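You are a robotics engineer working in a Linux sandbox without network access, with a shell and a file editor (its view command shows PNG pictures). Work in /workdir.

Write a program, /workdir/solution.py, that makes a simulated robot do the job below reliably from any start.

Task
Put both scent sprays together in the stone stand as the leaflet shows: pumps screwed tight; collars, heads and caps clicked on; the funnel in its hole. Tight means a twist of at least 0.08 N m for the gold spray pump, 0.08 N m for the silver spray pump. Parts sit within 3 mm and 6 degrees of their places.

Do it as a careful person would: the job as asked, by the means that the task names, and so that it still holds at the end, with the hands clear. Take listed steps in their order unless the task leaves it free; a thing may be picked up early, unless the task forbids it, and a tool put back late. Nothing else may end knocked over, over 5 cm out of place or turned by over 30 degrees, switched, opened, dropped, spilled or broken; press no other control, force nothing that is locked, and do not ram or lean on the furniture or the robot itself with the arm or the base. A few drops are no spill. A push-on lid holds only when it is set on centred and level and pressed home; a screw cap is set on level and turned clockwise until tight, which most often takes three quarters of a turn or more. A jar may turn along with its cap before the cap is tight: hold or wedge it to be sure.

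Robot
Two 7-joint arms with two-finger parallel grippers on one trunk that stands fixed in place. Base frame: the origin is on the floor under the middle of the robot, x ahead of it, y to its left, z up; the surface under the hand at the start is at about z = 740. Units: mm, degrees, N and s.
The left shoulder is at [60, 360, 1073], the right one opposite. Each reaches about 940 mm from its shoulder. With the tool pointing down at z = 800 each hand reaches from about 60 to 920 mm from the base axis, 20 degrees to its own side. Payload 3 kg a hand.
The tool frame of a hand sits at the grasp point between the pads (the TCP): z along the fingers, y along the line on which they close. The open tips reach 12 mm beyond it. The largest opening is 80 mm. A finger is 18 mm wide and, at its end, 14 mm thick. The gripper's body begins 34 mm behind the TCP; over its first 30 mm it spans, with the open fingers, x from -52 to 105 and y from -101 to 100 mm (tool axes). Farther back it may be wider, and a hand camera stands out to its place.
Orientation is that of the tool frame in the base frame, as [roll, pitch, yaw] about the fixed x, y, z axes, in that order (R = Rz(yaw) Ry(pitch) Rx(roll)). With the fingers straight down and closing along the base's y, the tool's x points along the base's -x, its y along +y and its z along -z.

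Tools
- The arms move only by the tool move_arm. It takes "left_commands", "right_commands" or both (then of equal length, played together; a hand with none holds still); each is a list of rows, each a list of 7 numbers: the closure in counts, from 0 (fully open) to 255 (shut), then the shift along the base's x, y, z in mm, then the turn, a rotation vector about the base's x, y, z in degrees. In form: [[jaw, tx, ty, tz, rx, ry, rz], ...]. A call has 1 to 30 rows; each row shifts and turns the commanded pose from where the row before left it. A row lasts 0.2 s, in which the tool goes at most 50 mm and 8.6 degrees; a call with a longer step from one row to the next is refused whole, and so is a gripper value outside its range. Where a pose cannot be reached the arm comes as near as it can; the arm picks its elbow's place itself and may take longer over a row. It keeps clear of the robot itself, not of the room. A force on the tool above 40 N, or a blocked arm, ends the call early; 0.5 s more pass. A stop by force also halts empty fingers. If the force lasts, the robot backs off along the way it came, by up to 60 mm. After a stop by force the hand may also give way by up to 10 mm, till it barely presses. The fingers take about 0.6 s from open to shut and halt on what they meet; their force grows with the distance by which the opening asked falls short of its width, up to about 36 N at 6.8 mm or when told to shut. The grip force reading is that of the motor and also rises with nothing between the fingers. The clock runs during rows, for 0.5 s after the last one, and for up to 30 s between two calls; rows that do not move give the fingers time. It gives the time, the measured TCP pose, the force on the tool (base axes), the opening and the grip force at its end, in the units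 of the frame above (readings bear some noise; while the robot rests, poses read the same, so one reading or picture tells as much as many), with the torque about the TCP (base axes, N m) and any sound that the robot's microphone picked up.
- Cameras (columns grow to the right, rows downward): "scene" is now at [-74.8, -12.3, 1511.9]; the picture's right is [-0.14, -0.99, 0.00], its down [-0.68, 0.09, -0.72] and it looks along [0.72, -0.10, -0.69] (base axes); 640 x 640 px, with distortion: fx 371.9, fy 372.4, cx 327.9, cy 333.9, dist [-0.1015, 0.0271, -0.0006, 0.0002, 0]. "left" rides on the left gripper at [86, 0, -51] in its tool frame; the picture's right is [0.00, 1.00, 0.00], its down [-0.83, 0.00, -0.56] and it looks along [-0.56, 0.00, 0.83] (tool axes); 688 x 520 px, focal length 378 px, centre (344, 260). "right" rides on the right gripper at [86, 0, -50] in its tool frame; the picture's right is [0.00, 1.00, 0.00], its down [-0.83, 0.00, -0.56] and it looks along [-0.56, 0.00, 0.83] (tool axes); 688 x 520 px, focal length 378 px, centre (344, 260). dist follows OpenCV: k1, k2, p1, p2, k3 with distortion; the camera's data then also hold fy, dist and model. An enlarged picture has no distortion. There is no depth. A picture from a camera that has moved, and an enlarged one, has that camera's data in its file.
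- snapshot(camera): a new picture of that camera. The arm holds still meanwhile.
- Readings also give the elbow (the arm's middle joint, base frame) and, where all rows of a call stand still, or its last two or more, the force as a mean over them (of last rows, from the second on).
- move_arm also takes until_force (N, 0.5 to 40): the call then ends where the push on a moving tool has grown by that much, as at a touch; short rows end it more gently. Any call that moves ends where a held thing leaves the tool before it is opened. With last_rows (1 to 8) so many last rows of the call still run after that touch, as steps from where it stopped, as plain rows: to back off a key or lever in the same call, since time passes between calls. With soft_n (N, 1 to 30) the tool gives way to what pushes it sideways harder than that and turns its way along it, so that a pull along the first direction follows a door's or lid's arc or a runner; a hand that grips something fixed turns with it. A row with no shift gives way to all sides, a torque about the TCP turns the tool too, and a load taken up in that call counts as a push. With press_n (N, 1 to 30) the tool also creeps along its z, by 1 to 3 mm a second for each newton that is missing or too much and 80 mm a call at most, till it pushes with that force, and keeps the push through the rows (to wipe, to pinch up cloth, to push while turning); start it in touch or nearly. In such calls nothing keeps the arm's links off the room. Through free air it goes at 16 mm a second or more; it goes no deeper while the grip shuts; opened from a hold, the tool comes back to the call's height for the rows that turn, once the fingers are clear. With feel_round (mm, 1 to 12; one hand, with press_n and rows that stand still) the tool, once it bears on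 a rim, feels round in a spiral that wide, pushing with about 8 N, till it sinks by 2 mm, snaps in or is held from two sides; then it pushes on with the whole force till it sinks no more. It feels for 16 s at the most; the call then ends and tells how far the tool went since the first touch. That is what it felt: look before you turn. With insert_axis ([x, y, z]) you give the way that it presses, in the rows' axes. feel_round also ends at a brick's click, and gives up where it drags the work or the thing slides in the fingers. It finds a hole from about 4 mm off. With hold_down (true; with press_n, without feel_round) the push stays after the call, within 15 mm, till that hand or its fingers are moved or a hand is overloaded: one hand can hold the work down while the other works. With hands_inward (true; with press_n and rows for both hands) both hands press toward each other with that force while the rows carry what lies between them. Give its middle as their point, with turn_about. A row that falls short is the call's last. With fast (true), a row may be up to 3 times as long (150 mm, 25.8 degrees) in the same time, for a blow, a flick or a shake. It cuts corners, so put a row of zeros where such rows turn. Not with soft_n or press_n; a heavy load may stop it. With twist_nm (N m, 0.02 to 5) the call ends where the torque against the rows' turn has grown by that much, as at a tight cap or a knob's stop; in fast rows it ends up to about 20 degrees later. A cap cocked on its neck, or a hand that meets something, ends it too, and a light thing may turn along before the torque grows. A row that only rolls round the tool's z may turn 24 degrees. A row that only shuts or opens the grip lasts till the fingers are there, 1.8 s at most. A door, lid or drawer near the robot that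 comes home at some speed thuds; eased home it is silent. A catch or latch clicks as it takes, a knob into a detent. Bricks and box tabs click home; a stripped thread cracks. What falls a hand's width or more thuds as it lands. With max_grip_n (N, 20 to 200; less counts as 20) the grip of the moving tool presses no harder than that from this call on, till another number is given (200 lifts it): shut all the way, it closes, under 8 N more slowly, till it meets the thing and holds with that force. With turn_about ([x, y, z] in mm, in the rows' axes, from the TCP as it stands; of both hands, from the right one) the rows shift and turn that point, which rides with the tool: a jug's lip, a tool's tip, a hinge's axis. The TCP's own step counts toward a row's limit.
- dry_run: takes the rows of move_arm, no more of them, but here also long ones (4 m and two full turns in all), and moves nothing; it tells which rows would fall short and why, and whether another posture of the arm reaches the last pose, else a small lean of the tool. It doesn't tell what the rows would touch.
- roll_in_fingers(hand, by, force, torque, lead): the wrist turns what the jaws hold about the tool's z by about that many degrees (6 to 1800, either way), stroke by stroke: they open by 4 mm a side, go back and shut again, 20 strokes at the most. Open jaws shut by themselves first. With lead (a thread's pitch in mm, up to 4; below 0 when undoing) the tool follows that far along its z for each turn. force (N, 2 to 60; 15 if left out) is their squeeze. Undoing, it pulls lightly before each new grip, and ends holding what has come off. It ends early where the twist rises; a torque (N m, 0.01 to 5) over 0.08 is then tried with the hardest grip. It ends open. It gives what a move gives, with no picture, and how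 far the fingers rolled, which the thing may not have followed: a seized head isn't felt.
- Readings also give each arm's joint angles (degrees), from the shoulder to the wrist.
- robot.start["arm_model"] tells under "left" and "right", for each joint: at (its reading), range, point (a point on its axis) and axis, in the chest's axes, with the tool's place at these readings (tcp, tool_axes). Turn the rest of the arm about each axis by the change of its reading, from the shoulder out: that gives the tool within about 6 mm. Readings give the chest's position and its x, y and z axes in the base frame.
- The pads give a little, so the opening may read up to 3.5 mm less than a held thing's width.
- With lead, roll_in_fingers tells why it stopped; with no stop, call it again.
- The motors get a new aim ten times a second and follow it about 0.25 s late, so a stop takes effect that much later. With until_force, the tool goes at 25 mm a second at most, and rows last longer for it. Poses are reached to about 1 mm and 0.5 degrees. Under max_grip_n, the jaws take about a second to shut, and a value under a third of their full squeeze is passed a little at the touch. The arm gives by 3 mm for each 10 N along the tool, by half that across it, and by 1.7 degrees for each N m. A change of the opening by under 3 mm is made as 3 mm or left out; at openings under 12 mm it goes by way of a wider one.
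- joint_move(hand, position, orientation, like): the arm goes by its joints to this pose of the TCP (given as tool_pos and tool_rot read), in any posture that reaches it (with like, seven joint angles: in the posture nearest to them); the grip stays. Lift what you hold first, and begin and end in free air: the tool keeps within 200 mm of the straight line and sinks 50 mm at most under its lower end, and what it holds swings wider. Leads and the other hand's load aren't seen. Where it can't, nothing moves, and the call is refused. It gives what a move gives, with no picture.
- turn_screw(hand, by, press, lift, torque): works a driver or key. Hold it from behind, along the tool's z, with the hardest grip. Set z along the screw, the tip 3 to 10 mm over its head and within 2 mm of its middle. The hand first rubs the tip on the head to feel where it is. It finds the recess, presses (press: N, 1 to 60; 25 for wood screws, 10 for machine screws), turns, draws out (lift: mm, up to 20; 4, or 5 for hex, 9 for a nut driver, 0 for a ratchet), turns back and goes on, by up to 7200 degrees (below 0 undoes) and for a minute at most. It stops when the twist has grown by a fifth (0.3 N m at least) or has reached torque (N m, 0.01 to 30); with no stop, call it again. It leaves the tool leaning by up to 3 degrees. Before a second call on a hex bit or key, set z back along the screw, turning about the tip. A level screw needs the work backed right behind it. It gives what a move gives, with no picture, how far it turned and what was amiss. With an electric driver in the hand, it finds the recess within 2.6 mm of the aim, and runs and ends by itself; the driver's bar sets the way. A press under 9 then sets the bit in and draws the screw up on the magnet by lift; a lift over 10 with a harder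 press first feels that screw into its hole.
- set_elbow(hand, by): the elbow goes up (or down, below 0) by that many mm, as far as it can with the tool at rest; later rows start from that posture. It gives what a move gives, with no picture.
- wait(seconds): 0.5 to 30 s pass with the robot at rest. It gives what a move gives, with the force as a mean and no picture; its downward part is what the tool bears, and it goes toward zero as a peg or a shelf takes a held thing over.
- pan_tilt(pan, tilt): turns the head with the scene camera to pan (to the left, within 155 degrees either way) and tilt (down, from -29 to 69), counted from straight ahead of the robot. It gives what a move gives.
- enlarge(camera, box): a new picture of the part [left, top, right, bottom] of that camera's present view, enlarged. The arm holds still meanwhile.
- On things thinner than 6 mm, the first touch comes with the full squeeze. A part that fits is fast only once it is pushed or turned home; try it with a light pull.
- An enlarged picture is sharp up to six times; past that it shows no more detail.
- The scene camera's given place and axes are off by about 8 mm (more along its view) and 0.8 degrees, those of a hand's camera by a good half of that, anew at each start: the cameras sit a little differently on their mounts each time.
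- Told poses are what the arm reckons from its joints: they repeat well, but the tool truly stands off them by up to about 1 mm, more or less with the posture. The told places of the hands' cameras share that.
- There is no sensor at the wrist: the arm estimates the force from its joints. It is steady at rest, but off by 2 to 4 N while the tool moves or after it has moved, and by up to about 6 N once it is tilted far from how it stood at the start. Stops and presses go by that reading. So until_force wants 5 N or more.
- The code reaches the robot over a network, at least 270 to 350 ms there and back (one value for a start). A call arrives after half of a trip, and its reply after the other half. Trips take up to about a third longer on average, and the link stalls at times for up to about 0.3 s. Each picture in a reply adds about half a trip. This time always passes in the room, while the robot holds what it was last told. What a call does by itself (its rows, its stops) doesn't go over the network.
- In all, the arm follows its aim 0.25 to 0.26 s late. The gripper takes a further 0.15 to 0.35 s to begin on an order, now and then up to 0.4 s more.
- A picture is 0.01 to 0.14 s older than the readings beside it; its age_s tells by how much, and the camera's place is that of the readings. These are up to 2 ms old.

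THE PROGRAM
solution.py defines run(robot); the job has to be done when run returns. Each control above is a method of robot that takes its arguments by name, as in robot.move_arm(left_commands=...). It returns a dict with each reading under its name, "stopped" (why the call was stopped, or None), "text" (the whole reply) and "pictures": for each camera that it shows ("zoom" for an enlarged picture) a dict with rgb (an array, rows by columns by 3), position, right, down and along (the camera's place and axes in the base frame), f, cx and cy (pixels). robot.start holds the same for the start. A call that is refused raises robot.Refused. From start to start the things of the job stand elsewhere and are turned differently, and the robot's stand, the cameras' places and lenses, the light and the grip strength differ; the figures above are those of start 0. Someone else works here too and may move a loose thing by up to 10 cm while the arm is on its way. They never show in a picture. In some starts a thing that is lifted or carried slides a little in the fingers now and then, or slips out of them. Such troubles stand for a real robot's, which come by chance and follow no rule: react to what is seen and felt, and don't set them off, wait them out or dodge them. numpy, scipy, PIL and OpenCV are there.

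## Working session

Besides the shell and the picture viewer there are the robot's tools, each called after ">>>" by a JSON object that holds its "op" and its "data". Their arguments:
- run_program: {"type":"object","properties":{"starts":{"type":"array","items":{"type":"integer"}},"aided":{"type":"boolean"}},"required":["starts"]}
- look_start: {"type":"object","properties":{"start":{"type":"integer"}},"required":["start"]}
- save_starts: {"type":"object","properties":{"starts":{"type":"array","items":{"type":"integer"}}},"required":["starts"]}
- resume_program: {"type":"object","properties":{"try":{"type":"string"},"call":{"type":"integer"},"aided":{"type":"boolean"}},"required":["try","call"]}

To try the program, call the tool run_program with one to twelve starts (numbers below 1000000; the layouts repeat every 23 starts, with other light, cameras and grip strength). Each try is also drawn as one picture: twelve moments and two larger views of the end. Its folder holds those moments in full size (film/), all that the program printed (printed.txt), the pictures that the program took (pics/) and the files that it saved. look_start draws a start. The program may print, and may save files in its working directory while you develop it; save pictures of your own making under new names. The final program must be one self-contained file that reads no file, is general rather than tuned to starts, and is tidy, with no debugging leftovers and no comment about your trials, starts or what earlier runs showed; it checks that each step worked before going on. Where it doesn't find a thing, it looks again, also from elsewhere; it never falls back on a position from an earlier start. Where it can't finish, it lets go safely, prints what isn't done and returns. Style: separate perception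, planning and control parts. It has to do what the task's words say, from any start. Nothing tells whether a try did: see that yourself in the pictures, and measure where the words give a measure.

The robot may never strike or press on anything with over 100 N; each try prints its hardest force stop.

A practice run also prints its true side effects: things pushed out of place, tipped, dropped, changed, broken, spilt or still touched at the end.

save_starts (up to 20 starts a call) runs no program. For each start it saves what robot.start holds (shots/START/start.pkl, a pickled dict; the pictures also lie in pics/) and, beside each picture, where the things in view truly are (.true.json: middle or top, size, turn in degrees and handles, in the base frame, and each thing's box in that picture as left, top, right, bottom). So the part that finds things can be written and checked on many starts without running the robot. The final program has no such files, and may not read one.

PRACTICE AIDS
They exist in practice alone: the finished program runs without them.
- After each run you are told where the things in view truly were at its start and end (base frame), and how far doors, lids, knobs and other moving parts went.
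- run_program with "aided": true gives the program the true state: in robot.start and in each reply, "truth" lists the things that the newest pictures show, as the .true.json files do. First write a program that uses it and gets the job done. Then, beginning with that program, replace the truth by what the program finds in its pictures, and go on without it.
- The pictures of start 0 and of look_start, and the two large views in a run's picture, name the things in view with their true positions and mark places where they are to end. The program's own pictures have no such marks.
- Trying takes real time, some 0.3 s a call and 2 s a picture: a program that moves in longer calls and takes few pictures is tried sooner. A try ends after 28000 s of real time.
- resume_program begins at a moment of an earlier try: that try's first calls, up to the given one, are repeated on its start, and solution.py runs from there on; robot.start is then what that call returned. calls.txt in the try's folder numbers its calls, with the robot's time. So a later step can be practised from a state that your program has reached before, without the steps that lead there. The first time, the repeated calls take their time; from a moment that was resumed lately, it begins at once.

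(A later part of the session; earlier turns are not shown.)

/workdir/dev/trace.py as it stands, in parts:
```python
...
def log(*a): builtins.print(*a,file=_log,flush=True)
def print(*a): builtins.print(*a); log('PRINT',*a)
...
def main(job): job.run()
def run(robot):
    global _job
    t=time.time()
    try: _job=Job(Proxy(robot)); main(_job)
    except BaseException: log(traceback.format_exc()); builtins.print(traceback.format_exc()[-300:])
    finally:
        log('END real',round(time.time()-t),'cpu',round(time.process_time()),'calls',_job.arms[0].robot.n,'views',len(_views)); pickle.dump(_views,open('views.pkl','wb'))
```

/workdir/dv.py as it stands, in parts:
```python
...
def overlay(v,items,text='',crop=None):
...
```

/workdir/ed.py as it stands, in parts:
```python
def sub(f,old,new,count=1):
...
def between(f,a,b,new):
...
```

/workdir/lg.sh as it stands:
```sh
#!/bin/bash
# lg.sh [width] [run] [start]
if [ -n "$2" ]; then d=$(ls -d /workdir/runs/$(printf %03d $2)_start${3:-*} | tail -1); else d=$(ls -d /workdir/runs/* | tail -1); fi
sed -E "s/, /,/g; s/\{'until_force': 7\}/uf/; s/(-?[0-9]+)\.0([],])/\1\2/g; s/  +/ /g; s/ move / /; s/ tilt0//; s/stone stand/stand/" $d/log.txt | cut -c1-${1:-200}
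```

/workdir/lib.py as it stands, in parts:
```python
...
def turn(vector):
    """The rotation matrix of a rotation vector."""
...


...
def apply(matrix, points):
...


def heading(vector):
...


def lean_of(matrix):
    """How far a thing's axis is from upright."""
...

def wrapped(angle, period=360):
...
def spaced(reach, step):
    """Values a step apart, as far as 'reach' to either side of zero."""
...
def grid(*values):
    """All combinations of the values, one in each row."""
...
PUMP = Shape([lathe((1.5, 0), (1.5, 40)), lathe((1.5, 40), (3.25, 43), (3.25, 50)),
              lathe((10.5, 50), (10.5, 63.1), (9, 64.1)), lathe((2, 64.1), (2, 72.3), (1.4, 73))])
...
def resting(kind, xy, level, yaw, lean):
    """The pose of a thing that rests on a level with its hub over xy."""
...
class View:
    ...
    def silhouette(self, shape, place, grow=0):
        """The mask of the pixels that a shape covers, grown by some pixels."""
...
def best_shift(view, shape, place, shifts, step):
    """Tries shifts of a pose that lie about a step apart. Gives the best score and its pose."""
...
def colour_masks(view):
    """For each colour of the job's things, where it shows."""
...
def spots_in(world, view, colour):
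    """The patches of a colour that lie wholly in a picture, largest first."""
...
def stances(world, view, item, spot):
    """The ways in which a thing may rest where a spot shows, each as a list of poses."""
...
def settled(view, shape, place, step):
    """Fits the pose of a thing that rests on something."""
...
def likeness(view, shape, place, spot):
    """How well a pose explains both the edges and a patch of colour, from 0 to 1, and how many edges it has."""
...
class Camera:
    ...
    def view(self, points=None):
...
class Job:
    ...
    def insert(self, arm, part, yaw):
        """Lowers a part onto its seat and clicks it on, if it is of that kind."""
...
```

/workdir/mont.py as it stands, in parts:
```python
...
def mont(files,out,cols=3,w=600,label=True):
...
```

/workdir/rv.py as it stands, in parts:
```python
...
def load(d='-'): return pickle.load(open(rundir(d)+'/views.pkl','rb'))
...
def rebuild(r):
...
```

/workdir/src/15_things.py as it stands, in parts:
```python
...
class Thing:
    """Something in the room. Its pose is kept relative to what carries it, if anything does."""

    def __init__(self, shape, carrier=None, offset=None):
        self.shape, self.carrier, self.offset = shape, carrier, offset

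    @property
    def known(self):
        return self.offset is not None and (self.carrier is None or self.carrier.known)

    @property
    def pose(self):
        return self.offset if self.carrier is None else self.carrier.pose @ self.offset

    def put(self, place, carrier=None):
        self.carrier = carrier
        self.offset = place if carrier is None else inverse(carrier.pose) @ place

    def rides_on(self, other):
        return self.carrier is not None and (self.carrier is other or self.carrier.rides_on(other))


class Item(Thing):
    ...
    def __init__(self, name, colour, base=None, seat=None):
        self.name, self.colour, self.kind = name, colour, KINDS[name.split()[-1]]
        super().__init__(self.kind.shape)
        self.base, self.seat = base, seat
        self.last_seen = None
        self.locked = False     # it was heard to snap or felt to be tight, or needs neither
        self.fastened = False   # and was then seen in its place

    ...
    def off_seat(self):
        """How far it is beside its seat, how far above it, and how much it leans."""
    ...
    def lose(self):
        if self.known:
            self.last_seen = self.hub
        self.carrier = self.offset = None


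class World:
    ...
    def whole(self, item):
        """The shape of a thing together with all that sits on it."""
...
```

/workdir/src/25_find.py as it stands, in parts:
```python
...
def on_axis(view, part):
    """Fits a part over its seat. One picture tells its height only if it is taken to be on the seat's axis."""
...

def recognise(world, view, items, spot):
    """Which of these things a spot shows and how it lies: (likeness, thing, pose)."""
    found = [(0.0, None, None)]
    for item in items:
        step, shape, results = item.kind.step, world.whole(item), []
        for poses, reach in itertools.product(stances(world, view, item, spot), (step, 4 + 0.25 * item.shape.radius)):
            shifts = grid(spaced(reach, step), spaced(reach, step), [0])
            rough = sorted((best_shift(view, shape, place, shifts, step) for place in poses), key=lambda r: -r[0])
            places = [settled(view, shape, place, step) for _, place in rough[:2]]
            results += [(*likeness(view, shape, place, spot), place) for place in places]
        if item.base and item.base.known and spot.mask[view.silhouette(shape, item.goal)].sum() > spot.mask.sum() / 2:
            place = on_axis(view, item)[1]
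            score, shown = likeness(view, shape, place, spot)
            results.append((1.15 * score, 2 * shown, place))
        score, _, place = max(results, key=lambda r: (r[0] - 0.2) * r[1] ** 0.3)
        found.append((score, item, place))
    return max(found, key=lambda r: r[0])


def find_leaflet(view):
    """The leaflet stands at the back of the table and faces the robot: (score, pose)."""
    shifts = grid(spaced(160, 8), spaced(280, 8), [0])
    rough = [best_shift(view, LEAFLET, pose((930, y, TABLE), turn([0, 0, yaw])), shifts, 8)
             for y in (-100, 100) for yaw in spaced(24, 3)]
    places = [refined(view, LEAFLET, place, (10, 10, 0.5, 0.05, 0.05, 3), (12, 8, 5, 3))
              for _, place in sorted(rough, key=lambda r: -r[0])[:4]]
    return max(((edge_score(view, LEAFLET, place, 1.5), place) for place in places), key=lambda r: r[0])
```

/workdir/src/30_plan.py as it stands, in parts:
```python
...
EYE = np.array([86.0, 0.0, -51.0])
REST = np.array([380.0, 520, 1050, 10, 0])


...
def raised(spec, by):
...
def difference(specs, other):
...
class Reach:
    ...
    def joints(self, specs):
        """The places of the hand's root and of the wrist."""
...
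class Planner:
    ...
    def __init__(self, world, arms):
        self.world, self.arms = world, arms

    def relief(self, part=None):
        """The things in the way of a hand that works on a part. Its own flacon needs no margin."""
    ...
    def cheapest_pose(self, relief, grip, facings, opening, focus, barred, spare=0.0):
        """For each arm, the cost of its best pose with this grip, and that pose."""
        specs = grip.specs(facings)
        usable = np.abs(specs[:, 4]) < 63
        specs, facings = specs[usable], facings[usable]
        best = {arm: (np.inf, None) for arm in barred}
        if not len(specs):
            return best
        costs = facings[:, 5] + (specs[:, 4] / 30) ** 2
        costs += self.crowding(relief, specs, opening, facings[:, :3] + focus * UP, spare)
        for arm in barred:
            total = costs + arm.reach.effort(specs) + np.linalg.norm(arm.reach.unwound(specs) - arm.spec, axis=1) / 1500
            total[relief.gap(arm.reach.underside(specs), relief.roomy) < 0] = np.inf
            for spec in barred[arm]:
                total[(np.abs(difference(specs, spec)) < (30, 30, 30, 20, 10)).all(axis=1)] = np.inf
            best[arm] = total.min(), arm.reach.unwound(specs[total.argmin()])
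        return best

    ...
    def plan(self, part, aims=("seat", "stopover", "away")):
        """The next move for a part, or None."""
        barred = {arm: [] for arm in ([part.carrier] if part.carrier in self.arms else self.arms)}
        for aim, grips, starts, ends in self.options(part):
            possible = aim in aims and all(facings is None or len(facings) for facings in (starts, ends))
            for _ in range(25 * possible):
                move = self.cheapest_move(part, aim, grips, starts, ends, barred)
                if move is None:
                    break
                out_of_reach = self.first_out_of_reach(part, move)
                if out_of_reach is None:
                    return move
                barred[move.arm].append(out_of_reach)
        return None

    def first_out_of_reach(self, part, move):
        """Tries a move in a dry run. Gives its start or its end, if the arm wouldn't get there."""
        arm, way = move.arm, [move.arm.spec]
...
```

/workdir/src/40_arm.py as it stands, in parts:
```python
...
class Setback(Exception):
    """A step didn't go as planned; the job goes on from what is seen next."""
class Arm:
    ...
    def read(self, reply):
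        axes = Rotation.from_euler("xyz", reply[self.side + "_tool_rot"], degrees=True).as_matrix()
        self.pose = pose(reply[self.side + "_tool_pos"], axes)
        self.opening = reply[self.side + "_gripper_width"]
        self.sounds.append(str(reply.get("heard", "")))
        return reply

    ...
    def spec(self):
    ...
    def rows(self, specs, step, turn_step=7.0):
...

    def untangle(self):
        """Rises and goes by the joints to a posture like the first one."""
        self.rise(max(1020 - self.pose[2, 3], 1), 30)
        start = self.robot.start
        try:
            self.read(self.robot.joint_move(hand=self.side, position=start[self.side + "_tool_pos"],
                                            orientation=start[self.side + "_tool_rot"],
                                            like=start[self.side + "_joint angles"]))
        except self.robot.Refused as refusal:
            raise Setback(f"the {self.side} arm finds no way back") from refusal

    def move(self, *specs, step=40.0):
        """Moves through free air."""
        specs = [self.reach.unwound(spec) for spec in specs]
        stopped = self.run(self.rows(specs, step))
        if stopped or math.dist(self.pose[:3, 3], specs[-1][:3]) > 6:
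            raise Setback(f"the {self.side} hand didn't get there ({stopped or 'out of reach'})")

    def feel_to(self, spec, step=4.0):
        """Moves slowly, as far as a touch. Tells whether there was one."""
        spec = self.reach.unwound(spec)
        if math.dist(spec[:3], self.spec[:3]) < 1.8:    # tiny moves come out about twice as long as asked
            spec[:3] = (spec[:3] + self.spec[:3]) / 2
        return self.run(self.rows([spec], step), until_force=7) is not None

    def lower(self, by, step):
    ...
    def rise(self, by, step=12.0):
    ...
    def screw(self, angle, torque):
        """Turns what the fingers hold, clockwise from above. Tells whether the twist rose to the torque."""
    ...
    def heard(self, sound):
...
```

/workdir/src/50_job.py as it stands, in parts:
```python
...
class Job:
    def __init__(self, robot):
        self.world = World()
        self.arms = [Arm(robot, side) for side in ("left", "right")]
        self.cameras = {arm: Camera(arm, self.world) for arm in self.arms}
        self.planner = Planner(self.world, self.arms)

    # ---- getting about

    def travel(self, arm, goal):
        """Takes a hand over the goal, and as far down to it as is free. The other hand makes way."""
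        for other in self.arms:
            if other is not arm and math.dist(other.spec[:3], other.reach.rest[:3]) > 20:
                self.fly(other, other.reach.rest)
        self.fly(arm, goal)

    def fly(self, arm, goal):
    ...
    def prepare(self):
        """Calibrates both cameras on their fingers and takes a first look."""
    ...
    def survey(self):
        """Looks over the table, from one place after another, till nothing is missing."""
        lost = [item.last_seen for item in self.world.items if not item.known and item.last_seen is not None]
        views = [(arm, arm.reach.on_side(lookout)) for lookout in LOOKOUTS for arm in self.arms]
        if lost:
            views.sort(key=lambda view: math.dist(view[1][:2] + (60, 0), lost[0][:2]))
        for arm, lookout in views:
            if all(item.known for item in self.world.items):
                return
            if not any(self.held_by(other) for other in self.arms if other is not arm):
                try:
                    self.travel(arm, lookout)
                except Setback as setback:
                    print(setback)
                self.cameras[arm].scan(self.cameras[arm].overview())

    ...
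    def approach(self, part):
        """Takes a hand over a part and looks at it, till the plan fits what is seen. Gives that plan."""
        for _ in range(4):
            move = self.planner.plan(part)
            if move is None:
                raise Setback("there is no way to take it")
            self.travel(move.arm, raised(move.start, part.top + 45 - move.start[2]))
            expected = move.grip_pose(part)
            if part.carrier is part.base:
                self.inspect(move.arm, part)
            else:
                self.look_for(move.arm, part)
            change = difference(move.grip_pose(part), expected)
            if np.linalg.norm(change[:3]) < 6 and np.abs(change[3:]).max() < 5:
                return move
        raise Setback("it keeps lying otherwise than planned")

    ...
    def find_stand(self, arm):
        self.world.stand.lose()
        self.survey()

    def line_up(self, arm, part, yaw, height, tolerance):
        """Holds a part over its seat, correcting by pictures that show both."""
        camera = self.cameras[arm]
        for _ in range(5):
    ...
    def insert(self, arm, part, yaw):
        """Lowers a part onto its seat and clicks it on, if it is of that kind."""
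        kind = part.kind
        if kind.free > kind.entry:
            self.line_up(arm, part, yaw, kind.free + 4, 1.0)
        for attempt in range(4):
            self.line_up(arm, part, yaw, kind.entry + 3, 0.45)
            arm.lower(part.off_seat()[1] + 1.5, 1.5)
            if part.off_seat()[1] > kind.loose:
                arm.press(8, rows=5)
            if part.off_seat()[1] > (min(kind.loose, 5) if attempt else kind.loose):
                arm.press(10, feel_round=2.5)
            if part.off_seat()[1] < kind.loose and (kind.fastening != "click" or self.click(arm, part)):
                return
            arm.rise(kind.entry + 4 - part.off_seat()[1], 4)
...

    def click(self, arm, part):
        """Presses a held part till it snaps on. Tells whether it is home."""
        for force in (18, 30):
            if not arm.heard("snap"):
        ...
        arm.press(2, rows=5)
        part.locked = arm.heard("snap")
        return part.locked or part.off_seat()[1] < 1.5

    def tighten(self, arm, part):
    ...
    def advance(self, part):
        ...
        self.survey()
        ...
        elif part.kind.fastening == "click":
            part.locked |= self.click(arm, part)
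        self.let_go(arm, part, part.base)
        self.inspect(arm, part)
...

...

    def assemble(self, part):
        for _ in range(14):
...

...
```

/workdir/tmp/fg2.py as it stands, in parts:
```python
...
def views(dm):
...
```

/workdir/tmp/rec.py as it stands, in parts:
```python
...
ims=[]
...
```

```bash
cd /workdir && ./lg.sh 330 | sed -E 's/ F\[[^]]*\] w[0-9.]*//'
```

```text
 [3] l 7x j0 [-188,201.6,-11.5,-0,0.1,9.9] -> [380.7,519.7,1050.1] q[-14,-34,-12,154,-8,59,-10] 
 [6] r 9x j0 [-198,-275.7,-31.2,0,-0,-10.1] -> [379.4,-519.9,1050.1] q[-11,-34,-15,154,-9,60,-9] 
 [12] r 21x j0 [179.3,452.5,-150.1,-20.8,11.2,142.8] -> [558.8,-69.2,900.8] q[27,20,10,121,-49,47,-60] 
 [18] r 27x j0 [91,188.4,-0.8,49.3,-39.3,-162.7] -> [650.4,121,900.7] q[93,76,-66,83,3,42,89] 
 [24] r 18x j0 [-270.4,-641,149.3,20.5,55.9,20.1] -> [380.2,-519.7,1050.6] q[116,40,-145,153,25,64,-37] 
 [29] r 16x j0 [352.8,479.7,-150.6,-0.2,0.3,69.9] -> [733.6,-40.4,899.9] q[164,-86,-90,70,-87,91,-7] 
elbow up
 [30] set_ r {'by': 400} -> [733.6,-40.4,900.4] q[164,-86,-90,70,-87,91,-7] {'right hand out of reach,approached as far as the arm can': 'row 1'}
[385.9,-369,1094.1] time: 29.8
left_tool_pos: [381,519.6,1050.5]
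left_tool_rot: [-179.9,0.2,-170.3]
left_contact_force: [0,1,-1.7]
left_moment: [-0.14,-0.11,0.11]
left_gripper_width: 79.9
left_grip_force: 0.0
left_joint angles: [-13.5,-33.6,-12.4,153.6,-7.8,59.4,-10.2]
left_elbow: [-49.1,351.9,138
 [34] r 16x j0 [-353.6,-479.6,149.6,0.2,-0,-70.1] -> [379.4,-520.1,1051] q[54,-84,-60,147,-60,100,35] 
joint
 [37] join r {'position': [380,-520,1050],'orientation': [180,0,170],'like': [25,-35,0,150,0,60,20]} -> [379.4,-520,1050.8] q[1,-37,-26,153,-17,62,-2] 
[-67.9,-399,1371] time: 37.4
left_tool_pos: [380.9,519.7,1050.6]
left_tool_rot: [-179.9,0.2,-170.3]
left_contact_force: [0.2,0.7,-0.9]
left_moment: [-0.37,-0.05,-0.02]
left_gripper_width: 79.9
left_grip_force: 0.0
left_joint angles: [-13.6,-33.6,-12.4,153.6,-7.8,59.5,-10.3]
left_elbow: [-49.1,351.9,13
 [42] r 16x j0 [353.6,480,-150.8,-0.2,0,69.8] -> [733.6,-39.5,899.9] q[29,46,-5,74,4,59,-36] 
 [46] r 16x j0 [-353.6,-480.5,150.1,0.1,0.2,-69.8] -> [379.6,-520.2,1050.2] q[0,-36,-26,153,-17,61,-2] 
 [51] r 21x j0 [179.1,452.8,-150.2,-20.8,11.2,143] -> [558.5,-66.9,899.3] q[42,19,-6,122,-44,44,-63] 
 [53] set_ r {'by': 400} -> [558.4,-66.9,899.2] q[42,19,-6,122,-44,44,-63] {'right hand out of reach,approached as far as the arm can': 'row 1'}
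[201,-244,1343.9]
 [60] r 27x j0 [91.4,186.1,0.8,49.3,-39,-163.2] -> [649.5,120.6,899.5] q[96,82,-72,83,16,43,82] 
 [62] set_ r {'by': 400} -> [650.5,119.7,899.2] q[61,50,-16,80,-60,58,119] {'right hand out of reach,approached as far as the arm can': 'row 1'}
[223.9,-115.1,1214]
 [65] r 9x j0 [-0.7,-0.5,0.8,30,52,0.1] -> [648.4,119.3,899.9] q[30,50,14,69,-12,62,74] 
 [67] r 8x j0 [-148.4,-219.3,100.1,-0.3,0,30] -> [500.9,-99.7,999.9] q[11,-1,20,131,0,50,30] 
 [70] r 9x j0 [-100.9,199.7,-99.9,-0,0.3,59.9] -> [399.8,99.7,900] q[22,21,32,122,-17,42,5] 
 [74] r 15x j0 [300.2,-399.7,0,3.2,-17.2,-99.9] -> [699.8,-299.2,900.1] q[14,24,-8,116,-24,28,68] 
 [81] r 30x j0 [-299.8,199.2,-0.1,-19.6,11.3,199.9] -> [399.4,-101.1,900.1] q[2,-5,37,155,-39,23,-86] 
 [87] r 25x j0 [-19.4,-418.9,149.9,12.9,-3.4,-170.2] -> [379.8,-521.3,1049.7] q[-38,-33,10,154,7,59,-22] 
END real 38 cpu 0 calls 21 views 0
```

```bash
cd /workdir && export OMP_NUM_THREADS=1 && cat > tmp/d1.py <<'E'
import sys; sys.path.insert(0,'/workdir')
from rv import *
V=load('21:1'); ims=[]
for k in (60,67):
    W,by,arm,v=rebuild(V[k]); p=by['silver pump']
    sp=spots_in(W,v,'grey'); s=sp[0]; print(k,[(round(s.area),s.point.round()) for s in sp])
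    T=resting(p.kind,(736,-39),740,-120,90)
    step=p.kind.step
    sh=grid(spaced(6,1),spaced(6,1),[0]); r=best_shift(v,PUMP,T,sh,1); P=settled(v,PUMP,r[1],1); print(' true',r[0],likeness(v,PUMP,P,s),apply(P,(0,0,57)))
    for poses in stances(W,v,p,s):
        reach=4+.25*p.shape.radius; shifts=grid(spaced(reach, step), spaced(reach, step), [0])
        rough=sorted((best_shift(v,PUMP,pl,shifts,step) for pl in poses),key=lambda r:-r[0])
        print('  ',[(round(a,2),apply(b,(0,0,57)).round(),round(heading(b[:3,2])),round(lean_of(b))) for a,b in rough[:3]])
    m=colour_masks(v)['grey']; im=v.rgb.copy(); im[m]=(im[m]*.5+[0,0,127]).astype(np.uint8); im[s.mask,0]=255; ims.append(Image.fromarray(im)); ims.append(overlay(v,[(PUMP,P)],crop=1.3))
mont(ims,'tmp/m.png',4,450)
E
python3 tmp/d1.py
```

```text
60 [(295, array([744., -19., 750.])), (339, array([851., -54., 750.])), (38, array([730., -46., 750.]))]
 true 0.5611181259155273 (np.float64(0.6022263169288635), 184) [734.14 -37.93 750.59]
   [(0.31, array([738., -32., 750.]), -119, 90), (0.3, array([740., -25., 750.]), -123, 90), (0.3, array([745.,  -9., 750.]), -32, 90)]
   [(0.31, array([739., -30., 752.]), -119, 80), (0.3, array([756., -12., 752.]), 146, 80), (0.29, array([738., -28., 752.]), -123, 80)]
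67 [(282, array([743., -20., 750.])), (43, array([729., -45., 750.]))]
 true 0.5057803392410278 (np.float64(0.5659242272377014), 185) [733.79 -37.59 750.7 ]
   [(0.33, array([741., -26., 750.]), -119, 90), (0.3, array([739., -26., 750.]), -123, 90), (0.28, array([741., -26., 750.]), -115, 90)]
   [(0.35, array([739., -30., 752.]), -119, 80), (0.3, array([739., -34., 752.]), -115, 80), (0.29, array([733., -34., 752.]), -123, 80)]
```

View /workdir/tmp/m.png

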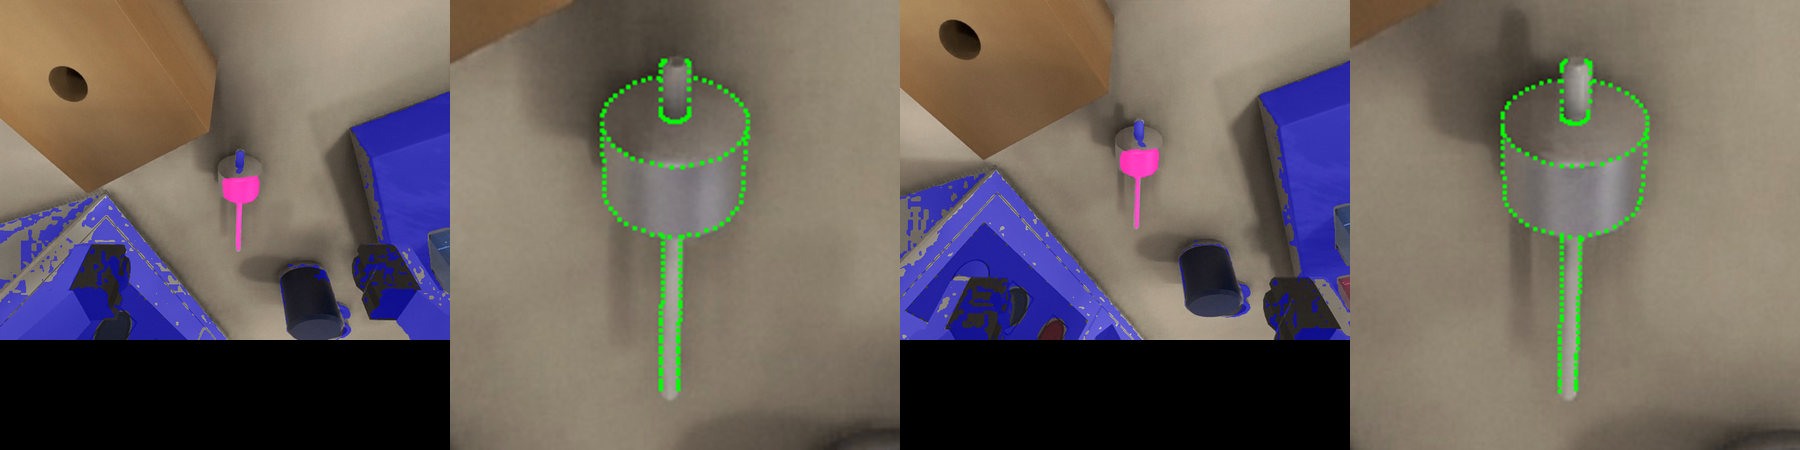

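```bash
cd /workdir && ./lg.sh 200 21 0 | grep -vE "^ (track|held|seat|recog)|^== line_up" | sed -E 's/ F\[[^]]*\]//; s/ q\[[^]]*\]//' | grep -nE "PRINT|STOP|heard|roll|seated|^plan.*start \[" | cut -c1-210 | head -70; python3 -c "
import pickle
V=pickle.load(open('runs/021_start0/views.pkl','rb'))
for k in ('silver pump','blue cap','funnel'): print(V[-1]['truth'][k])"
```

```text
11:plan pink flacon: left seat slant 0.0 o[ 0. 0. 51.7] c0.2 start [ 566.8 -81.2 791.5 -100.3 0. ] end [487.7 84.3 799.8 -56.2 0. ] 
28:plan blue flacon: left seat slant 0.0 o[ 0. 0. 51.7] c0.2 start [658.8 56.2 791.5 -61.1 -0. ] end [448.4 142. 800.3 -56.1 0. ] 
49:plan gold pump: right seat slant -60.0 o[-49.38 0. 34.17] c0.9 start [ 547.9 -313.5 755.2 80.8 30.2] end [491.8 81.6 825.4 -30. -60. ] 
67: [166] r 18x j255 [0,0,-26.2,0,0,0] uf -> [491,81.3,825.5] w20.2 STOP UF 
72:plan gold pump: right seat slant 0.0 o[ 0. 0. 57.7] c0.0 start [487.6 83.7 823.6 90. 0.7] end None 
82: [234] roll r {'by': 720,'force': 20,'torque': 0.13,'lead': 2.0} -> [487.9,89.5,824.8] w53.0 {'fingers rolled': 720,'strokes': 5}
83: [270] roll r {'by': 720,'force': 20,'torque': 0.13,'lead': 2.0} -> [490.4,87.2,823.1] w32.2 STOP the twist at the wrist rose to the torque asked for {'fingers rolled':
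88:plan silver pump: left seat slant 60.0 o[49.38 0. 34.17] c0.9 start [ 453. -78.2 755.3 -170.4 -30.3] end [ 452.6 149.7 825.1 -105. 60. ] 
104: [320] l 17x j255 [0,0,-25,0,0,0] uf -> [452.3,148,827.4] w20.2 STOP UF 
109:plan silver pump: left seat slant 0.0 o[ 0. 0. 57.7] c0.0 start [450.8 142.3 825.3 -75. 0.1] end None 
119: [362] roll l {'by': 720,'force': 20,'torque': 0.13,'lead': 2.0} -> [452,143.7,822.9] w33.1 STOP the twist at the wrist rose to the torque asked for {'fingers rolled': 208
124:plan silver pump: left seat slant 0.0 o[ 0. 0. 57.7] c0.0 start [449. 141.7 821.8 -60. -0.1] end None 
133: [387] roll l {'by': 720,'force': 20,'torque': 0.13,'lead': 2.0} -> [451.8,142.3,823] w20.6 STOP the force on the tool passed its limit at 40 N (the readings are from afte
134: [432] roll l {'by': 720,'force': 20,'torque': 0.13,'lead': 2.0} -> [451,143.3,822.3] w32.6 STOP the twist at the wrist rose to the torque asked for {'stops so far': '1,the
139:plan gold collar: left seat slant 0.0 o[ 0. 0. 16.95] c1.0 start [721. 212.5 756.8 -60. -0. ] end [491.6 87.6 827. -75. -0. ] 
156: [474] l 13x j255 [0,0,-19.4,0,0,0] uf -> [492.6,84.2,841.7] w26.2 STOP UF {'stops so far': '1,the hardest at 40 N'}
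159: [478] l 8x j255 [0,0,0,0,0,0] {'press_n': 18} -> [493.6,83.7,827.3] w26.2 {'heard': 'snap','stops so far': '1,the hardest at 40 N'}
165:plan silver collar: left seat slant 7.5 o[ 1.93 0. 16.82] c1.0 start [807.1 334.6 757. -30. 7.5] end [ 451. 141.8 827.7 -105. 7.5] 
182: [519] l 13x j255 [0,0,-19.5,0,0,0] uf -> [450.8,141.7,842.8] w25.7 STOP UF {'stops so far': '1,the hardest at 40 N'}
184: [526] l 8x j255 [0,0,0,0,0,0] {'press_n': 10,'feel_round': 2.5} -> [450.8,142.9,835.9] w25.7 STOP it sank and bears again,or is held from two sides {'the left tool went sin
186: [528] l 8x j255 [0,0,0,0,0,0] {'press_n': 18} -> [451.3,142.6,827.9] w25.7 {'heard': 'snap','stops so far': '1,the hardest at 40 N'}
192:plan gold head: right seat slant 7.5 o[ 1.65 0. 14.72] c1.1 start [769.3 -63.5 754.6 15. 7.5] end [491.5 82.7 841.9 90. 7.5] 
211: [579] r 8x j255 [0,0,-11.8,0,0,0] uf -> [491.1,88.1,847.8] w13.0 STOP UF {'stops so far': '1,the hardest at 40 N'}
214: [584] r 8x j255 [0,0,0,0,0,0] {'press_n': 30} -> [491.9,88.8,840.4] w13.0 {'heard': 'snap','stops so far': '1,the hardest at 40 N'}
220:plan silver head: left seat slant 0.0 o[ 0. 0. 12.95] c0.7 start [747.6 102. 753. -60. 0. ] end [450.7 144.8 840.5 -75. 0. ] 
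236: [627] l 8x j255 [0,0,-11.5,0,0,0] uf -> [452.2,141.7,845.6] w13.0 STOP UF {'stops so far': '1,the hardest at 40 N'}
239: [632] l 8x j255 [0,0,0,0,0,0] {'press_n': 30} -> [452.6,141,840.8] w13.0 {'heard': 'snap','stops so far': '1,the hardest at 40 N'}
245:plan red cap: right seat slant 0.0 o[ 0. 0. 28.95] c0.2 start [ 669. -327.9 768.9 45. 0. ] end [493.2 86. 844. 90. 0. ] 
262: [679] r 11x j255 [0,0,-15.4,0,0,0] uf -> [491.5,89.2,845.8] w32.4 STOP UF {'stops so far': '1,the hardest at 40 N'}
264: [681] r 8x j255 [0,0,0,0,0,0] {'press_n': 18} -> [491.6,89.4,844.3] w32.4 {'heard': 'snap','stops so far': '1,the hardest at 40 N'}
270:plan blue cap: right seat slant 0.0 o[ 0. 0. 28.95] c0.2 start [ 709.6 -142.3 768.9 90. -0. ] end [450.9 146.7 841.4 90. 0. ] 
287: [724] r 8x j255 [0,0,0,0,0,0] {'press_n': 18} -> [451.6,145.1,843.2] w33.8 {'heard': 'snap','stops so far': '1,the hardest at 40 N'}
293:plan funnel: right seat slant -7.5 o[-3.69 0. 30.21] c0.0 start [ 736.1 -324.4 813. 105. -7.5] end [421.2 187.7 781.6 90. -7.5] 
316:PRINT Both sprays are put together.
{'name': 'silver spray pump', 'centre': [452.0, 143.0, 798.0], 'size': [21.0, 21.0, 73.0], 'yaw': -76.0, 'tilt': 0, 'foot_top_z': [762.0, 835.0]}
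{'name': 'blue flacon cap', 'centre': [452.0, 143.0, 833.0], 'size': [34.0, 34.0, 37.0], 'yaw': 92.0, 'tilt': 0, 'foot_top_z': [814.0, 851.0]}
{'name': 'little funnel', 'centre': [421.0, 185.0, 768.0], 'size': [30.0, 30.0, 36.0], 'yaw': -104.0, 'tilt': 2, 'foot_top_z': [750.0, 787.0]}
```

```bash
cd /workdir && ./lg.sh 420 21 0 | sed -n '104,137p' | sed -E 's/ q\[[^]]*\]//' | cut -c1-400; ./lg.sh 220 21 0 | sed -n '293,316p' | sed -E 's/ q\[[^]]*\]//; s/\{.stops so.*//'
```

```text
 [148] r 10x j255 [0,0,142.4,0,0,0] -> [547.6,-312.2,898.4] F[0.1,1.1,-1.9] w20.2 
 [153] r 21x j255 [-56.1,394,1.8,-32.8,69.2,-110.8] -> [490.7,82.6,900.5] F[1.2,-0.2,-0.2] w20.2 
 track stand v43 s0.60 moved 0.86 [457.8,127.4,740.3] lean 0.0 hd 123.6 T[458,128] [740,766] 
 held gold pump v44 s0.84 True o[-49.93 -0.01 33.03] slant -60.8 spin 0.0 T[487,85] [841,914] 
== line_up right gold pump -30.0 65 1.0
 [156] r 4x j255 [-0.2,-0.8,-14.5,0.3,0.4,0.1] uf -> [490.5,81.8,885.8] F[0.5,-1,-0.2] w20.2 
 held gold pump v45 s0.85 True o[-50.1 0.02 33.03] slant -60.9 spin 0.0 T[486,84] [826,899] 
 seat v45 s0.67 [0.63 0.65 0.67 0.67] True goal [487.32 83.47 761.08] miss [-0.04 0.28 64.83] lean 0.7 
== line_up right gold pump -30.0 24 0.5
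 [160] r 11x j255 [0.7,-0.6,-40.9,0.3,0.7,0.2] uf -> [492.2,80.8,845] F[0.4,-0.2,-0.5] w20.2 
 held gold pump v46 s0.84 True o[-50.1 0.03 33.31] slant -60.7 spin 0.0 T[487,83] [786,859] tilt1 
 seat v46 s0.68 [0.62 0.67 0.68 0.67] True goal [487.38 84.07 760.07] miss [ 0.45 -0.52 24.98] lean 0.6 
 [162] r 1x j255 [-0.4,0.5,-0.5,-0.4,-0.4,0.2] uf -> [491,81.4,845.1] F[0.1,0.1,-0.3] w20.2 
 held gold pump v47 s0.84 True o[-50.05 0.03 33.36] slant -60.7 spin 0.0 T[486,84] [786,859] 
 seat v47 s0.68 [0.66 0.66 0.68 0.68] True goal [487.17 83.6 760.37] miss [-0.13 -0.08 24.75] lean 0.3 
 [166] r 18x j255 [0,0,-26.2,0,0,0] uf -> [491,81.3,825.5] F[-0.5,-1.8,0.7] w20.2 STOP UF 
 [168] r 1x j159 [0,0,0,0,0,0] -> [491,81.3,825.5] F[-0.3,-1.7,0.6] w30.2 
 [170] r 5x j159 [0,0,33,0,0,0] -> [490.8,81.3,858.1] F[-0.1,-0.7,0.4] w30.2 
== inspect right gold pump
 seat v48 s0.74 [0.69 0.69 0.74 0.74] True goal [486.99 83.6 760.6 ] miss [-0.1 -0.13 5.15] lean 0.2 
 seated gold pump v48 s0.84 True [0.95 5.28 0.89] T[486,84] [766,839] 
== approach gold pump
plan gold pump: right seat slant 0.0 o[ 0. 0. 57.7] c0.0 start [487.6 83.7 823.6 90. 0.7] end None 
 [172] r 1x j159 [0,0,10.3,0,0,0] -> [490.9,81.3,868.6] F[-0.9,-1.2,-0.5] w30.2 
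 [177] r 20x j0 [-3.3,2.4,15.3,25.7,-44,119.6] -> [487,83.7,884.7] F[-0.7,1.7,-0.7] w79.9 
== inspect right gold pump
 seat v49 s0.69 [0.42 0.63 0.69 0.69] True goal [485.74 86.27 760.27] miss [0.61 0.72 5.28] lean 0.9 
 seated gold pump v49 s0.84 True [0.03 5.69 0.06] T[486,84] [766,839] 
 [180] r 1x j140 [0,0,0,0,0,0] -> [487.4,82.9,885.2] F[-0.8,1.1,-0.6] w35.8 
 [181] r 2x j140 [-1.6,3.4,-24.2,-0.7,0.1,0.2] -> [486,86.3,860.8] F[-0.6,-0.3,-0.8] w35.8 
 [184] r 10x j140 [-0.2,-0,-37.1,0.1,-0.1,-0.3] uf -> [485.4,86.4,824] F[0.1,0.7,-1] w35.8 
 [185] r 1x j255 [0,0,0,0,0,0] -> [485.8,86.4,824.3] F[0.4,-0.1,1.6] w20.4 
 taken o[ 0.03 -0.26 58.34] 
== tighten right gold pump
 [517] l 1x j255 [0.2,-0.2,0.1,-0.1,0.2,-0.3] uf -> [450.4,141.2,845.1] F[-0.1,0.1,-0.3] w25.7 
 held silver collar v87 s0.74 True o[ 2.44 0.02 16.28] slant 7.6 spin 0.0 T[450,142] [827,842] 
 seat v87 s0.75 [0.63 0.63 0.59 0.75] True goal [450.83 141.41 810.68] miss [-0.38 -0. 17.96] lean 0.2 
 [519] l 13x j255 [0,0,-19.5,0,0,0] uf -> [450.8,141.7,842.8] F[0.8,-0.2,-0.7] w25.7 STOP UF 
 [521] l 5x j255 [0,0,0,0,0,0] {'press_n': 8} -> [450.9,141.5,842.1] F[0.6,0.2,6.8] w25.7 
 [526] l 8x j255 [0,0,0,0,0,0] {'press_n': 10,'feel_round': 2.5} -> [450.8,142.9,835.9] F[1.3,0,-0.6] w25.7 STOP it sank and bears again,or is held from two sides {'the left tool went since the first touch':
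== click left silver collar
 [528] l 8x j255 [0,0,0,0,0,0] {'press_n': 18} -> [451.3,142.6,827.9] F[0.8,2.4,16.5] w25.7 {'heard': 'snap','stops so far': '1,the hardest at 40 N'}
 [530] l 5x j255 [0,0,0,0,0,0] {'press_n': 2} -> [451,142.6,828] F[2.1,0.7,3] w25.7 
 [531] l 1x j141 [0,0,0,0,0,0] -> [451.6,142.6,828.3] F[3.3,0.8,3.2] w35.5 
 [533] l 3x j141 [0,0,18.6,0,0,0] -> [450.6,142.7,845.6] F[1.6,0.9,-0.6] w35.8 
== inspect left silver collar
 seat v88 s0.56 [0.69 0.69 0.51 0.56] True goal [450.74 139.85 810.07] miss [0.55 1.1 0.87] lean 1.6 
 seated silver collar v88 s0.61 True [ 0.1 -0.65 0.34] T[451,143] [810,825] 
== approach gold head
plan gold head: right seat slant 7.5 o[ 1.65 0. 14.72] c1.1 start [769.3 -63.5 754.6 15. 7.5] end [491.5 82.7 841.9 90. 7.5] 
 [537] l 2x j141 [0,0,16.4,0,0,0] -> [451.3,143.1,862.1] F[-1.2,0.9,-0.9] w35.8 
 [541] l 17x j0 [-71.3,376.9,187.9,5.5,6.1,114.9] -> [379.3,520.8,1051.3] F[1.1,0.1,-1.3] w79.9 
 [546] r 17x j0 [390.6,456.1,-223.9,0.3,-7.4,25.4] -> [770.8,-64.9,826.4] F[-0.1,0.2,-0.2] w79.9 
 recog v90 ['gold head'] a241 -> 0.74 gold head [767.1,-61.7,739.9] lean 0.0 hd -1.1 T[766,-63] [740,756] 
 track gold head v91 s0.76 moved 0.11 [767.1,-61.8,739.9] lean 0.0 hd -2.8 T[766,-63] [740,756] 
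 [551] r 1x j163 [0,0,0,0,0,0] -> [770.8,-63.9,825.3] F[0.3,-0.1,0.7] w29.3 
 [552] r 3x j163 [-4,2,-47.4,0.1,-0.1,-0.3] -> [767.1,-61.7,777.9] F[-0.9,1,-1.5] w29.3 
 [554] r 6x j163 [-0.3,-0.2,-23.1,0.1,0,0.2] uf -> [766.2,-61.9,754.8] F[-1.1,0.8,-0.5] w29.3 
```

```bash
cd /workdir && ./lg.sh 520 21 0 | sed -E 's/ q\[[^]]*\]//' | awk '/\[320\] l/,/approach gold collar/' | grep -E "roll|seat|taken|j255" | cut -c1-460; ./lg.sh 220 21 0 | sed -E 's/ q\[[^]]*\]//; s/\{.stops so.*//' | tail -16
```

```text
 [320] l 17x j255 [0,0,-25,0,0,0] uf -> [452.3,148,827.4] F[1,2.3,1.4] w20.2 STOP UF 
 seat v60 s0.68 [0.63 0.63 0.68 0.68] True goal [450.67 142.3 761.1 ] miss [0.43 0.25 5.7 ] lean 0.5 
 seated silver pump v60 s0.74 True [0.15 6.48 0.16] T[450,143] [766,839] 
plan silver pump: left seat slant 0.0 o[ 0. 0. 57.7] c0.0 start [450.8 142.3 825.3 -75. 0.1] end None 
 seat v61 s0.70 [0.69 0.69 0.7 0.7 ] True goal [450.94 142.14 760.62] miss [ 0.15 -0.03 6.48] lean 0.2 
 seated silver pump v61 s0.66 True [0.23 5.93 0.02] T[450,143] [766,839] 
 [336] l 1x j255 [0,0,0,0,0,0] -> [451.4,142.4,823.9] F[0.2,1.3,0.1] w21.1 
 taken o[ 0.16 0.02 57.35] 
 [362] roll l {'by': 720,'force': 20,'torque': 0.13,'lead': 2.0} -> [452,143.7,822.9] F[1.1,1.2,0.4] w33.1 STOP the twist at the wrist rose to the torque asked for {'fingers rolled': 208,'strokes': 4}
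 seat v62 s0.76 [0.66 0.67 0.63 0.76] True goal [449.14 141.64 760.25] miss [1.07 2.01 4.93] lean 0.6 
 seated silver pump v62 s0.65 True [0.24 3.85 0.08] T[451,143] [765,838] 
plan silver pump: left seat slant 0.0 o[ 0. 0. 57.7] c0.0 start [449. 141.7 821.8 -60. -0.1] end None 
 seat v63 s0.69 [0.21 0.69 0.69 0.69] True goal [451.34 142.08 761.05] miss [-0.19 0.14 3.85] lean 0.1 
 seated silver pump v63 s0.66 True [0.3 4.68 0.08] T[451,143] [765,838] 
 [378] l 1x j255 [0,0,0,0,0,0] -> [451.9,142,822.9] F[1,-0.1,-1.4] w20.9 
 taken o[ 0.16 0.17 57.18] 
 [387] roll l {'by': 720,'force': 20,'torque': 0.13,'lead': 2.0} -> [451.8,142.3,823] F[0.5,0.9,-0.5] w20.6 STOP the force on the tool passed its limit at 40 N (the readings are from after the stop) {'stops so far': '1,the hardest at 40 N','fingers rolled': 41,'strokes': 1}
 [432] roll l {'by': 720,'force': 20,'torque': 0.13,'lead': 2.0} -> [451,143.3,822.3] F[2,1.6,0.1] w32.6 STOP the twist at the wrist rose to the torque asked for {'stops so far': '1,the hardest at 40 N','fingers rolled': 561,'strokes': 5}
 seat v64 s0.73 [0.58 0.73 0.73 0.73] True goal [450.69 144.36 761.02] miss [-0.29 1.05 4.08] lean 0.2 
 seated silver pump v64 s0.60 True [0.13 1.34 0.09] T[451,143] [762,835] 
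 held funnel v141 s0.61 True o[-4.19 -0.46 29.56] slant -8.1 spin 0.0 T[422,185] [768,804] tilt1 
 seat v141 s0.61 [0.69 0.69 0.61 0.61] True goal [421.27 187.12 751.4 ] miss [ 0.6 -0.99 18.14] lean 1.1 
 [768] r 1x j255 [-0.3,0.5,-0.1,-0.1,-0,-0.1] uf -> [420.7,186.9,798.4] F[-0.2,0.3,-0.7] w28.6 
 held funnel v142 s0.63 True o[-4.18 -0.58 29.56] slant -8.2 spin 0.0 T[422,186] [767,804] tilt1 
 seat v142 s0.62 [0.69 0.69 0.61 0.62] True goal [420.82 186.76 751.07] miss [ 0.41 -0.1 17.48] lean 1.2 
 [772] r 13x j255 [0,0,-19,0,0,0] uf -> [420.1,186.8,781.8] F[-1.3,-1,4.5] w28.6 
 [774] r 1x j132 [0,0,0,0,0,0] -> [420.2,186.7,781.7] F[0.2,1,0.1] w38.6 
 [776] r 4x j132 [0,0,26.6,0,0,0] -> [420.5,187.3,806.3] F[-0.2,1.2,-0.2] w38.6 
== inspect right funnel
 seat v143 s0.67 [0.7 0.7 0.62 0.67] True goal [419.95 186.41 751.58] miss [-0.13 -0.09 0.88] lean 1.3 
 seated funnel v143 s0.58 True [ 0.48 -0.91 0.27] T[421,185] [750,787] tilt2 
 [778] l 1x j0 [-0.8,-0.1,-0.6,0.3,0.2,-0.3] -> [379.9,520.2,1049.7] F[0.1,1.5,-0.3] w79.9 
 [781] r 5x j132 [0,0,73.7,0,0,0] -> [420.6,186.8,879.1] F[0.2,1.5,0.2] w38.6 
 [785] r 19x j0 [-40.6,-706.8,170.9,4.7,-5.7,-99.7] -> [380.9,-519.7,1050.4] F[1.7,0.6,0.2] w79.7 
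PRINT Both sprays are put together.
END real 598 cpu 58 calls 446 views 144
```

```bash
cd /workdir && export OMP_NUM_THREADS=1 && python3 - <<'E'
from ed import *
# --- things
sub('15_things.py',"        self.last_seen = None\n","        self.last_pose = None\n")
sub('15_things.py',"            self.last_seen = self.hub\n","            self.last_pose = self.pose\n")
# --- find
between('25_find.py',"def recognise(","def find_leaflet",'''def recognise(world, view, items, spot):
    """Which of these things a spot shows and how it lies: (likeness, thing, pose)."""
    found, sight = [(0.0, None, None)], spot.point - view.eye
    for item in items:
        step, shape, results = item.kind.step, world.whole(item), []
        options = list(stances(world, view, item, spot))
        if item.last_pose is not None and (view.silhouette(shape, item.last_pose) & spot.mask).any():
            options.append([item.last_pose])
        # The spot may be the thing's top alone, which shows farther off than the thing is.
        reach, nearer = 4 + 0.25 * item.shape.radius, 5 * min(math.hypot(*sight[:2]) / -sight[2], 2)
        wide = grid(spaced(reach + nearer, step) - nearer, spaced(reach, step), [0]) @ turn([0, 0, -heading(sight)])
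        for poses, shifts in itertools.product(options, (step * grid((-1, 0, 1), (-1, 0, 1), [0]), wide)):
            rough = sorted((best_shift(view, shape, place, shifts, step) for place in poses), key=lambda r: -r[0])
            places = [settled(view, shape, place, step) for _, place in rough[:2]]
            results += [(*likeness(view, shape, place, spot), place) for place in places]
        if item.base and item.base.known and spot.mask[view.silhouette(shape, item.goal)].sum() > spot.mask.sum() / 2:
            place = on_axis(view, item)[1]
            score, shown = likeness(view, shape, place, spot)
            results.append((1.15 * score, 2 * shown, place))
        score, _, place = max(results, key=lambda r: (r[0] - 0.2) * r[1] ** 0.3)
        found.append((score, item, place))
    return max(found, key=lambda r: r[0])


''')
# --- plan
sub('30_plan.py',"REST = np.array([380.0, 520, 1050, 10, 0])\n","REST, REST_JOINTS = np.array([380.0, 520, 1050, 10, 0]), [-27, -33, 0, 154, 0, 59, -17]\n")
sub('30_plan.py',"        self.world, self.arms = world, arms\n","        self.world, self.arms = world, arms\n        self.shunned = {arm: [] for arm in arms}    # poses from which a step has failed\n")
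sub('30_plan.py','''            for spec in barred[arm]:
                total[(np.abs(difference(specs, spec)) < (30, 30, 30, 20, 10)).all(axis=1)] = np.inf
''','''            for spec, cost in [(spec, np.inf) for spec in barred[arm]] + [(spec, 2) for spec in self.shunned[arm]]:
                total[(np.abs(difference(specs, spec)) < (30, 30, 30, 20, 10)).all(axis=1)] += cost
''')
# --- arm
sub('40_arm.py','''        self.opening = reply[self.side + "_gripper_width"]
''','''        self.opening, self.joints = reply[self.side + "_gripper_width"], reply[self.side + "_joint angles"]
''')
between('40_arm.py',"    def untangle(self):","    def move(self",'''    @property
    def twisted(self):
        """Whether the elbow has drifted far to one side, from where the shoulder can run into its stops."""
        return abs(self.joints[2]) > 40

    def untangle(self):
        """Rises and goes by the joints to the resting pose, with the elbow up."""
        if self.pose[2, 3] < REST[2] - 10:
            self.rise(REST[2] - self.pose[2, 3], 30)
        rest = self.reach.rest
        self.read(self.robot.joint_move(hand=self.side, position=rest[:3].tolist(),
                                        orientation=[180, 0, wrapped(180 + rest[3])], like=REST_JOINTS))

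''')
sub('40_arm.py','''        return self.run(self.rows([spec], step), until_force=7) is not None
''','''        touched = self.run(self.rows([spec], step), until_force=7) is not None
        if not touched and math.dist(spec[:3], self.spec[:3]) > 6:
            raise Setback(f"the {self.side} hand doesn't reach that far")
        return touched
''')
# --- job
sub('50_job.py','''            if other is not arm and math.dist(other.spec[:3], other.reach.rest[:3]) > 20:
                self.fly(other, other.reach.rest)
        self.fly(arm, goal)
''','''            if other is not arm:
                self.park(other)
        self.fly(arm, goal)

    def park(self, arm):
        if math.dist(arm.spec[:3], arm.reach.rest[:3]) > 20:
            self.fly(arm, arm.reach.rest)
        if arm.twisted:
            arm.untangle()
''')
sub('50_job.py',"lost = [item.last_seen for item in self.world.items if not item.known and item.last_seen is not None]","lost = [item.last_pose for item in self.world.items if not item.known and item.last_pose is not None]")
sub('50_job.py',"lost[0][:2]))","lost[0][:2, 3]))")
sub('50_job.py','''        self.planner = Planner(self.world, self.arms)
''','''        self.planner = Planner(self.world, self.arms)
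        self.troubles = (Setback, robot.Refused)
        self.aim = None     # the arm at work and the pose that it is going for
''')
sub('50_job.py','''                raise Setback("there is no way to take it")
''','''                raise Setback("there is no way to take it")
            self.aim = move.arm, move.start
''')
sub('50_job.py','''                return None
            self.travel(arm, raised(move.end, part.kind.free + 14))
''','''                return None
            self.travel(arm, raised(move.end, part.kind.free + 14))
            self.aim = arm, move.end
''')
sub('50_job.py',"except Setback as setback:\n                    print(setback)","except self.troubles as trouble:\n                    print(trouble)")
sub('50_job.py','''        self.survey()
        if not (part.known''','''        self.survey()
        for arm in self.arms:
            if arm.twisted:
                self.park(arm)
        if not (part.known''')
between('50_job.py',"    def assemble(self, part):","def run(robot)",'''    def attempt(self, step, *arguments):
        """Runs a step and tells whether it went well. If not, the pose that was being tried is shunned."""
        self.aim = None
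        try:
            step(*arguments)
            return True
        except self.troubles as trouble:
            print(*[item.name + ":" for item in arguments if isinstance(item, Item)], trouble)
            if self.aim:
                self.planner.shunned[self.aim[0]].append(self.aim[1])
            return False

    def assemble(self, part):
        for _ in range(14):
            if not part.fastened and self.attempt(self.recover):
                self.attempt(self.advance, part)
        return part.fastened

    def run(self):
        self.attempt(self.prepare)
        all(self.assemble(part) for part in self.world.parts)
        any(self.attempt(self.recover) for _ in range(3))
        for arm in self.arms:
            self.attempt(self.park, arm)
        undone = [part.name for part in self.world.parts if not part.fastened]
        print("Not done: " + ", ".join(undone) if undone else "Both sprays are put together.")


''')
sub('50_job.py','''        part.locked = arm.heard("snap")
        return part.locked or part.off_seat()[1] < 1.5
''','''        part.locked |= arm.heard("snap") or part.off_seat()[1] < 1.5
        return part.locked
''')
sub('50_job.py',"for force in (18, 30):","for force in (18, 28, 34):")
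sub('50_job.py',"            part.locked |= self.click(arm, part)\n","            self.click(arm, part)\n")
E
cat > dev/strip.py <<'E'
def main(job):
    job.prepare()
    for p in job.world.parts[:2]: job.assemble(p)
    old=job.tighten
    def t(arm,part):
        old(arm,part)
        if part.name=='silver pump':
            for tq in (.08,.13,.13,.2,.3,.45,.7): arm.screw(90,tq); log('   T',arm.robot.truth.get('silver pump'))
        else:
            for tq in (.08,.13): arm.screw(90,tq)
            arm.screw(-60,.08); arm.screw(-60,.08)
    job.tighten=t
    for p in job.world.parts[2:4]: job.assemble(p)
E
python3 build.py trace.py && cat > tmp/d1.py <<'E'
import sys,time; sys.path.insert(0,'/workdir')
from rv import *
V=load('21:1')
for k in (54,60,67,71,78):
    W,by,arm,v=rebuild(V[k]); p=by['silver pump']; p.lose(); p.last_pose=None
    s=spots_in(W,v,'grey')[0]; t=time.time(); r=recognise(W,v,[p],s); print(k,r[0],apply(r[2],(0,0,57)),time.time()-t)
E
python3 tmp/d1.py; python3 build.py trace.py strip.py
```

```text
54 0.5378358364105225 [732.8  -41.49 750.51] 1.0690677165985107
60 0.602400004863739 [734.14 -37.93 750.58] 1.1230182647705078
67 0.5659817457199097 [733.79 -37.58 750.69] 1.1118898391723633Traceback (most recent call last):
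  File "/workdir/tmp/d1.py", line 6, in <module>
    s=spots_in(W,v,'grey')[0]; t=time.time(); r=recognise(W,v,[p],s); print(k,r[0],apply(r[2],(0,0,57)),time.time()-t)
                                                                                   ~~~~~^^^^^^^^^^^^^^^
  File "/workdir/lib.py", line 61, in apply
    return np.asarray(points, float) @ matrix[:3, :3].T + matrix[:3, 3]
                                       ~~~~~~^^^^^^^^
TypeError: 'NoneType' object is not subscriptable
```

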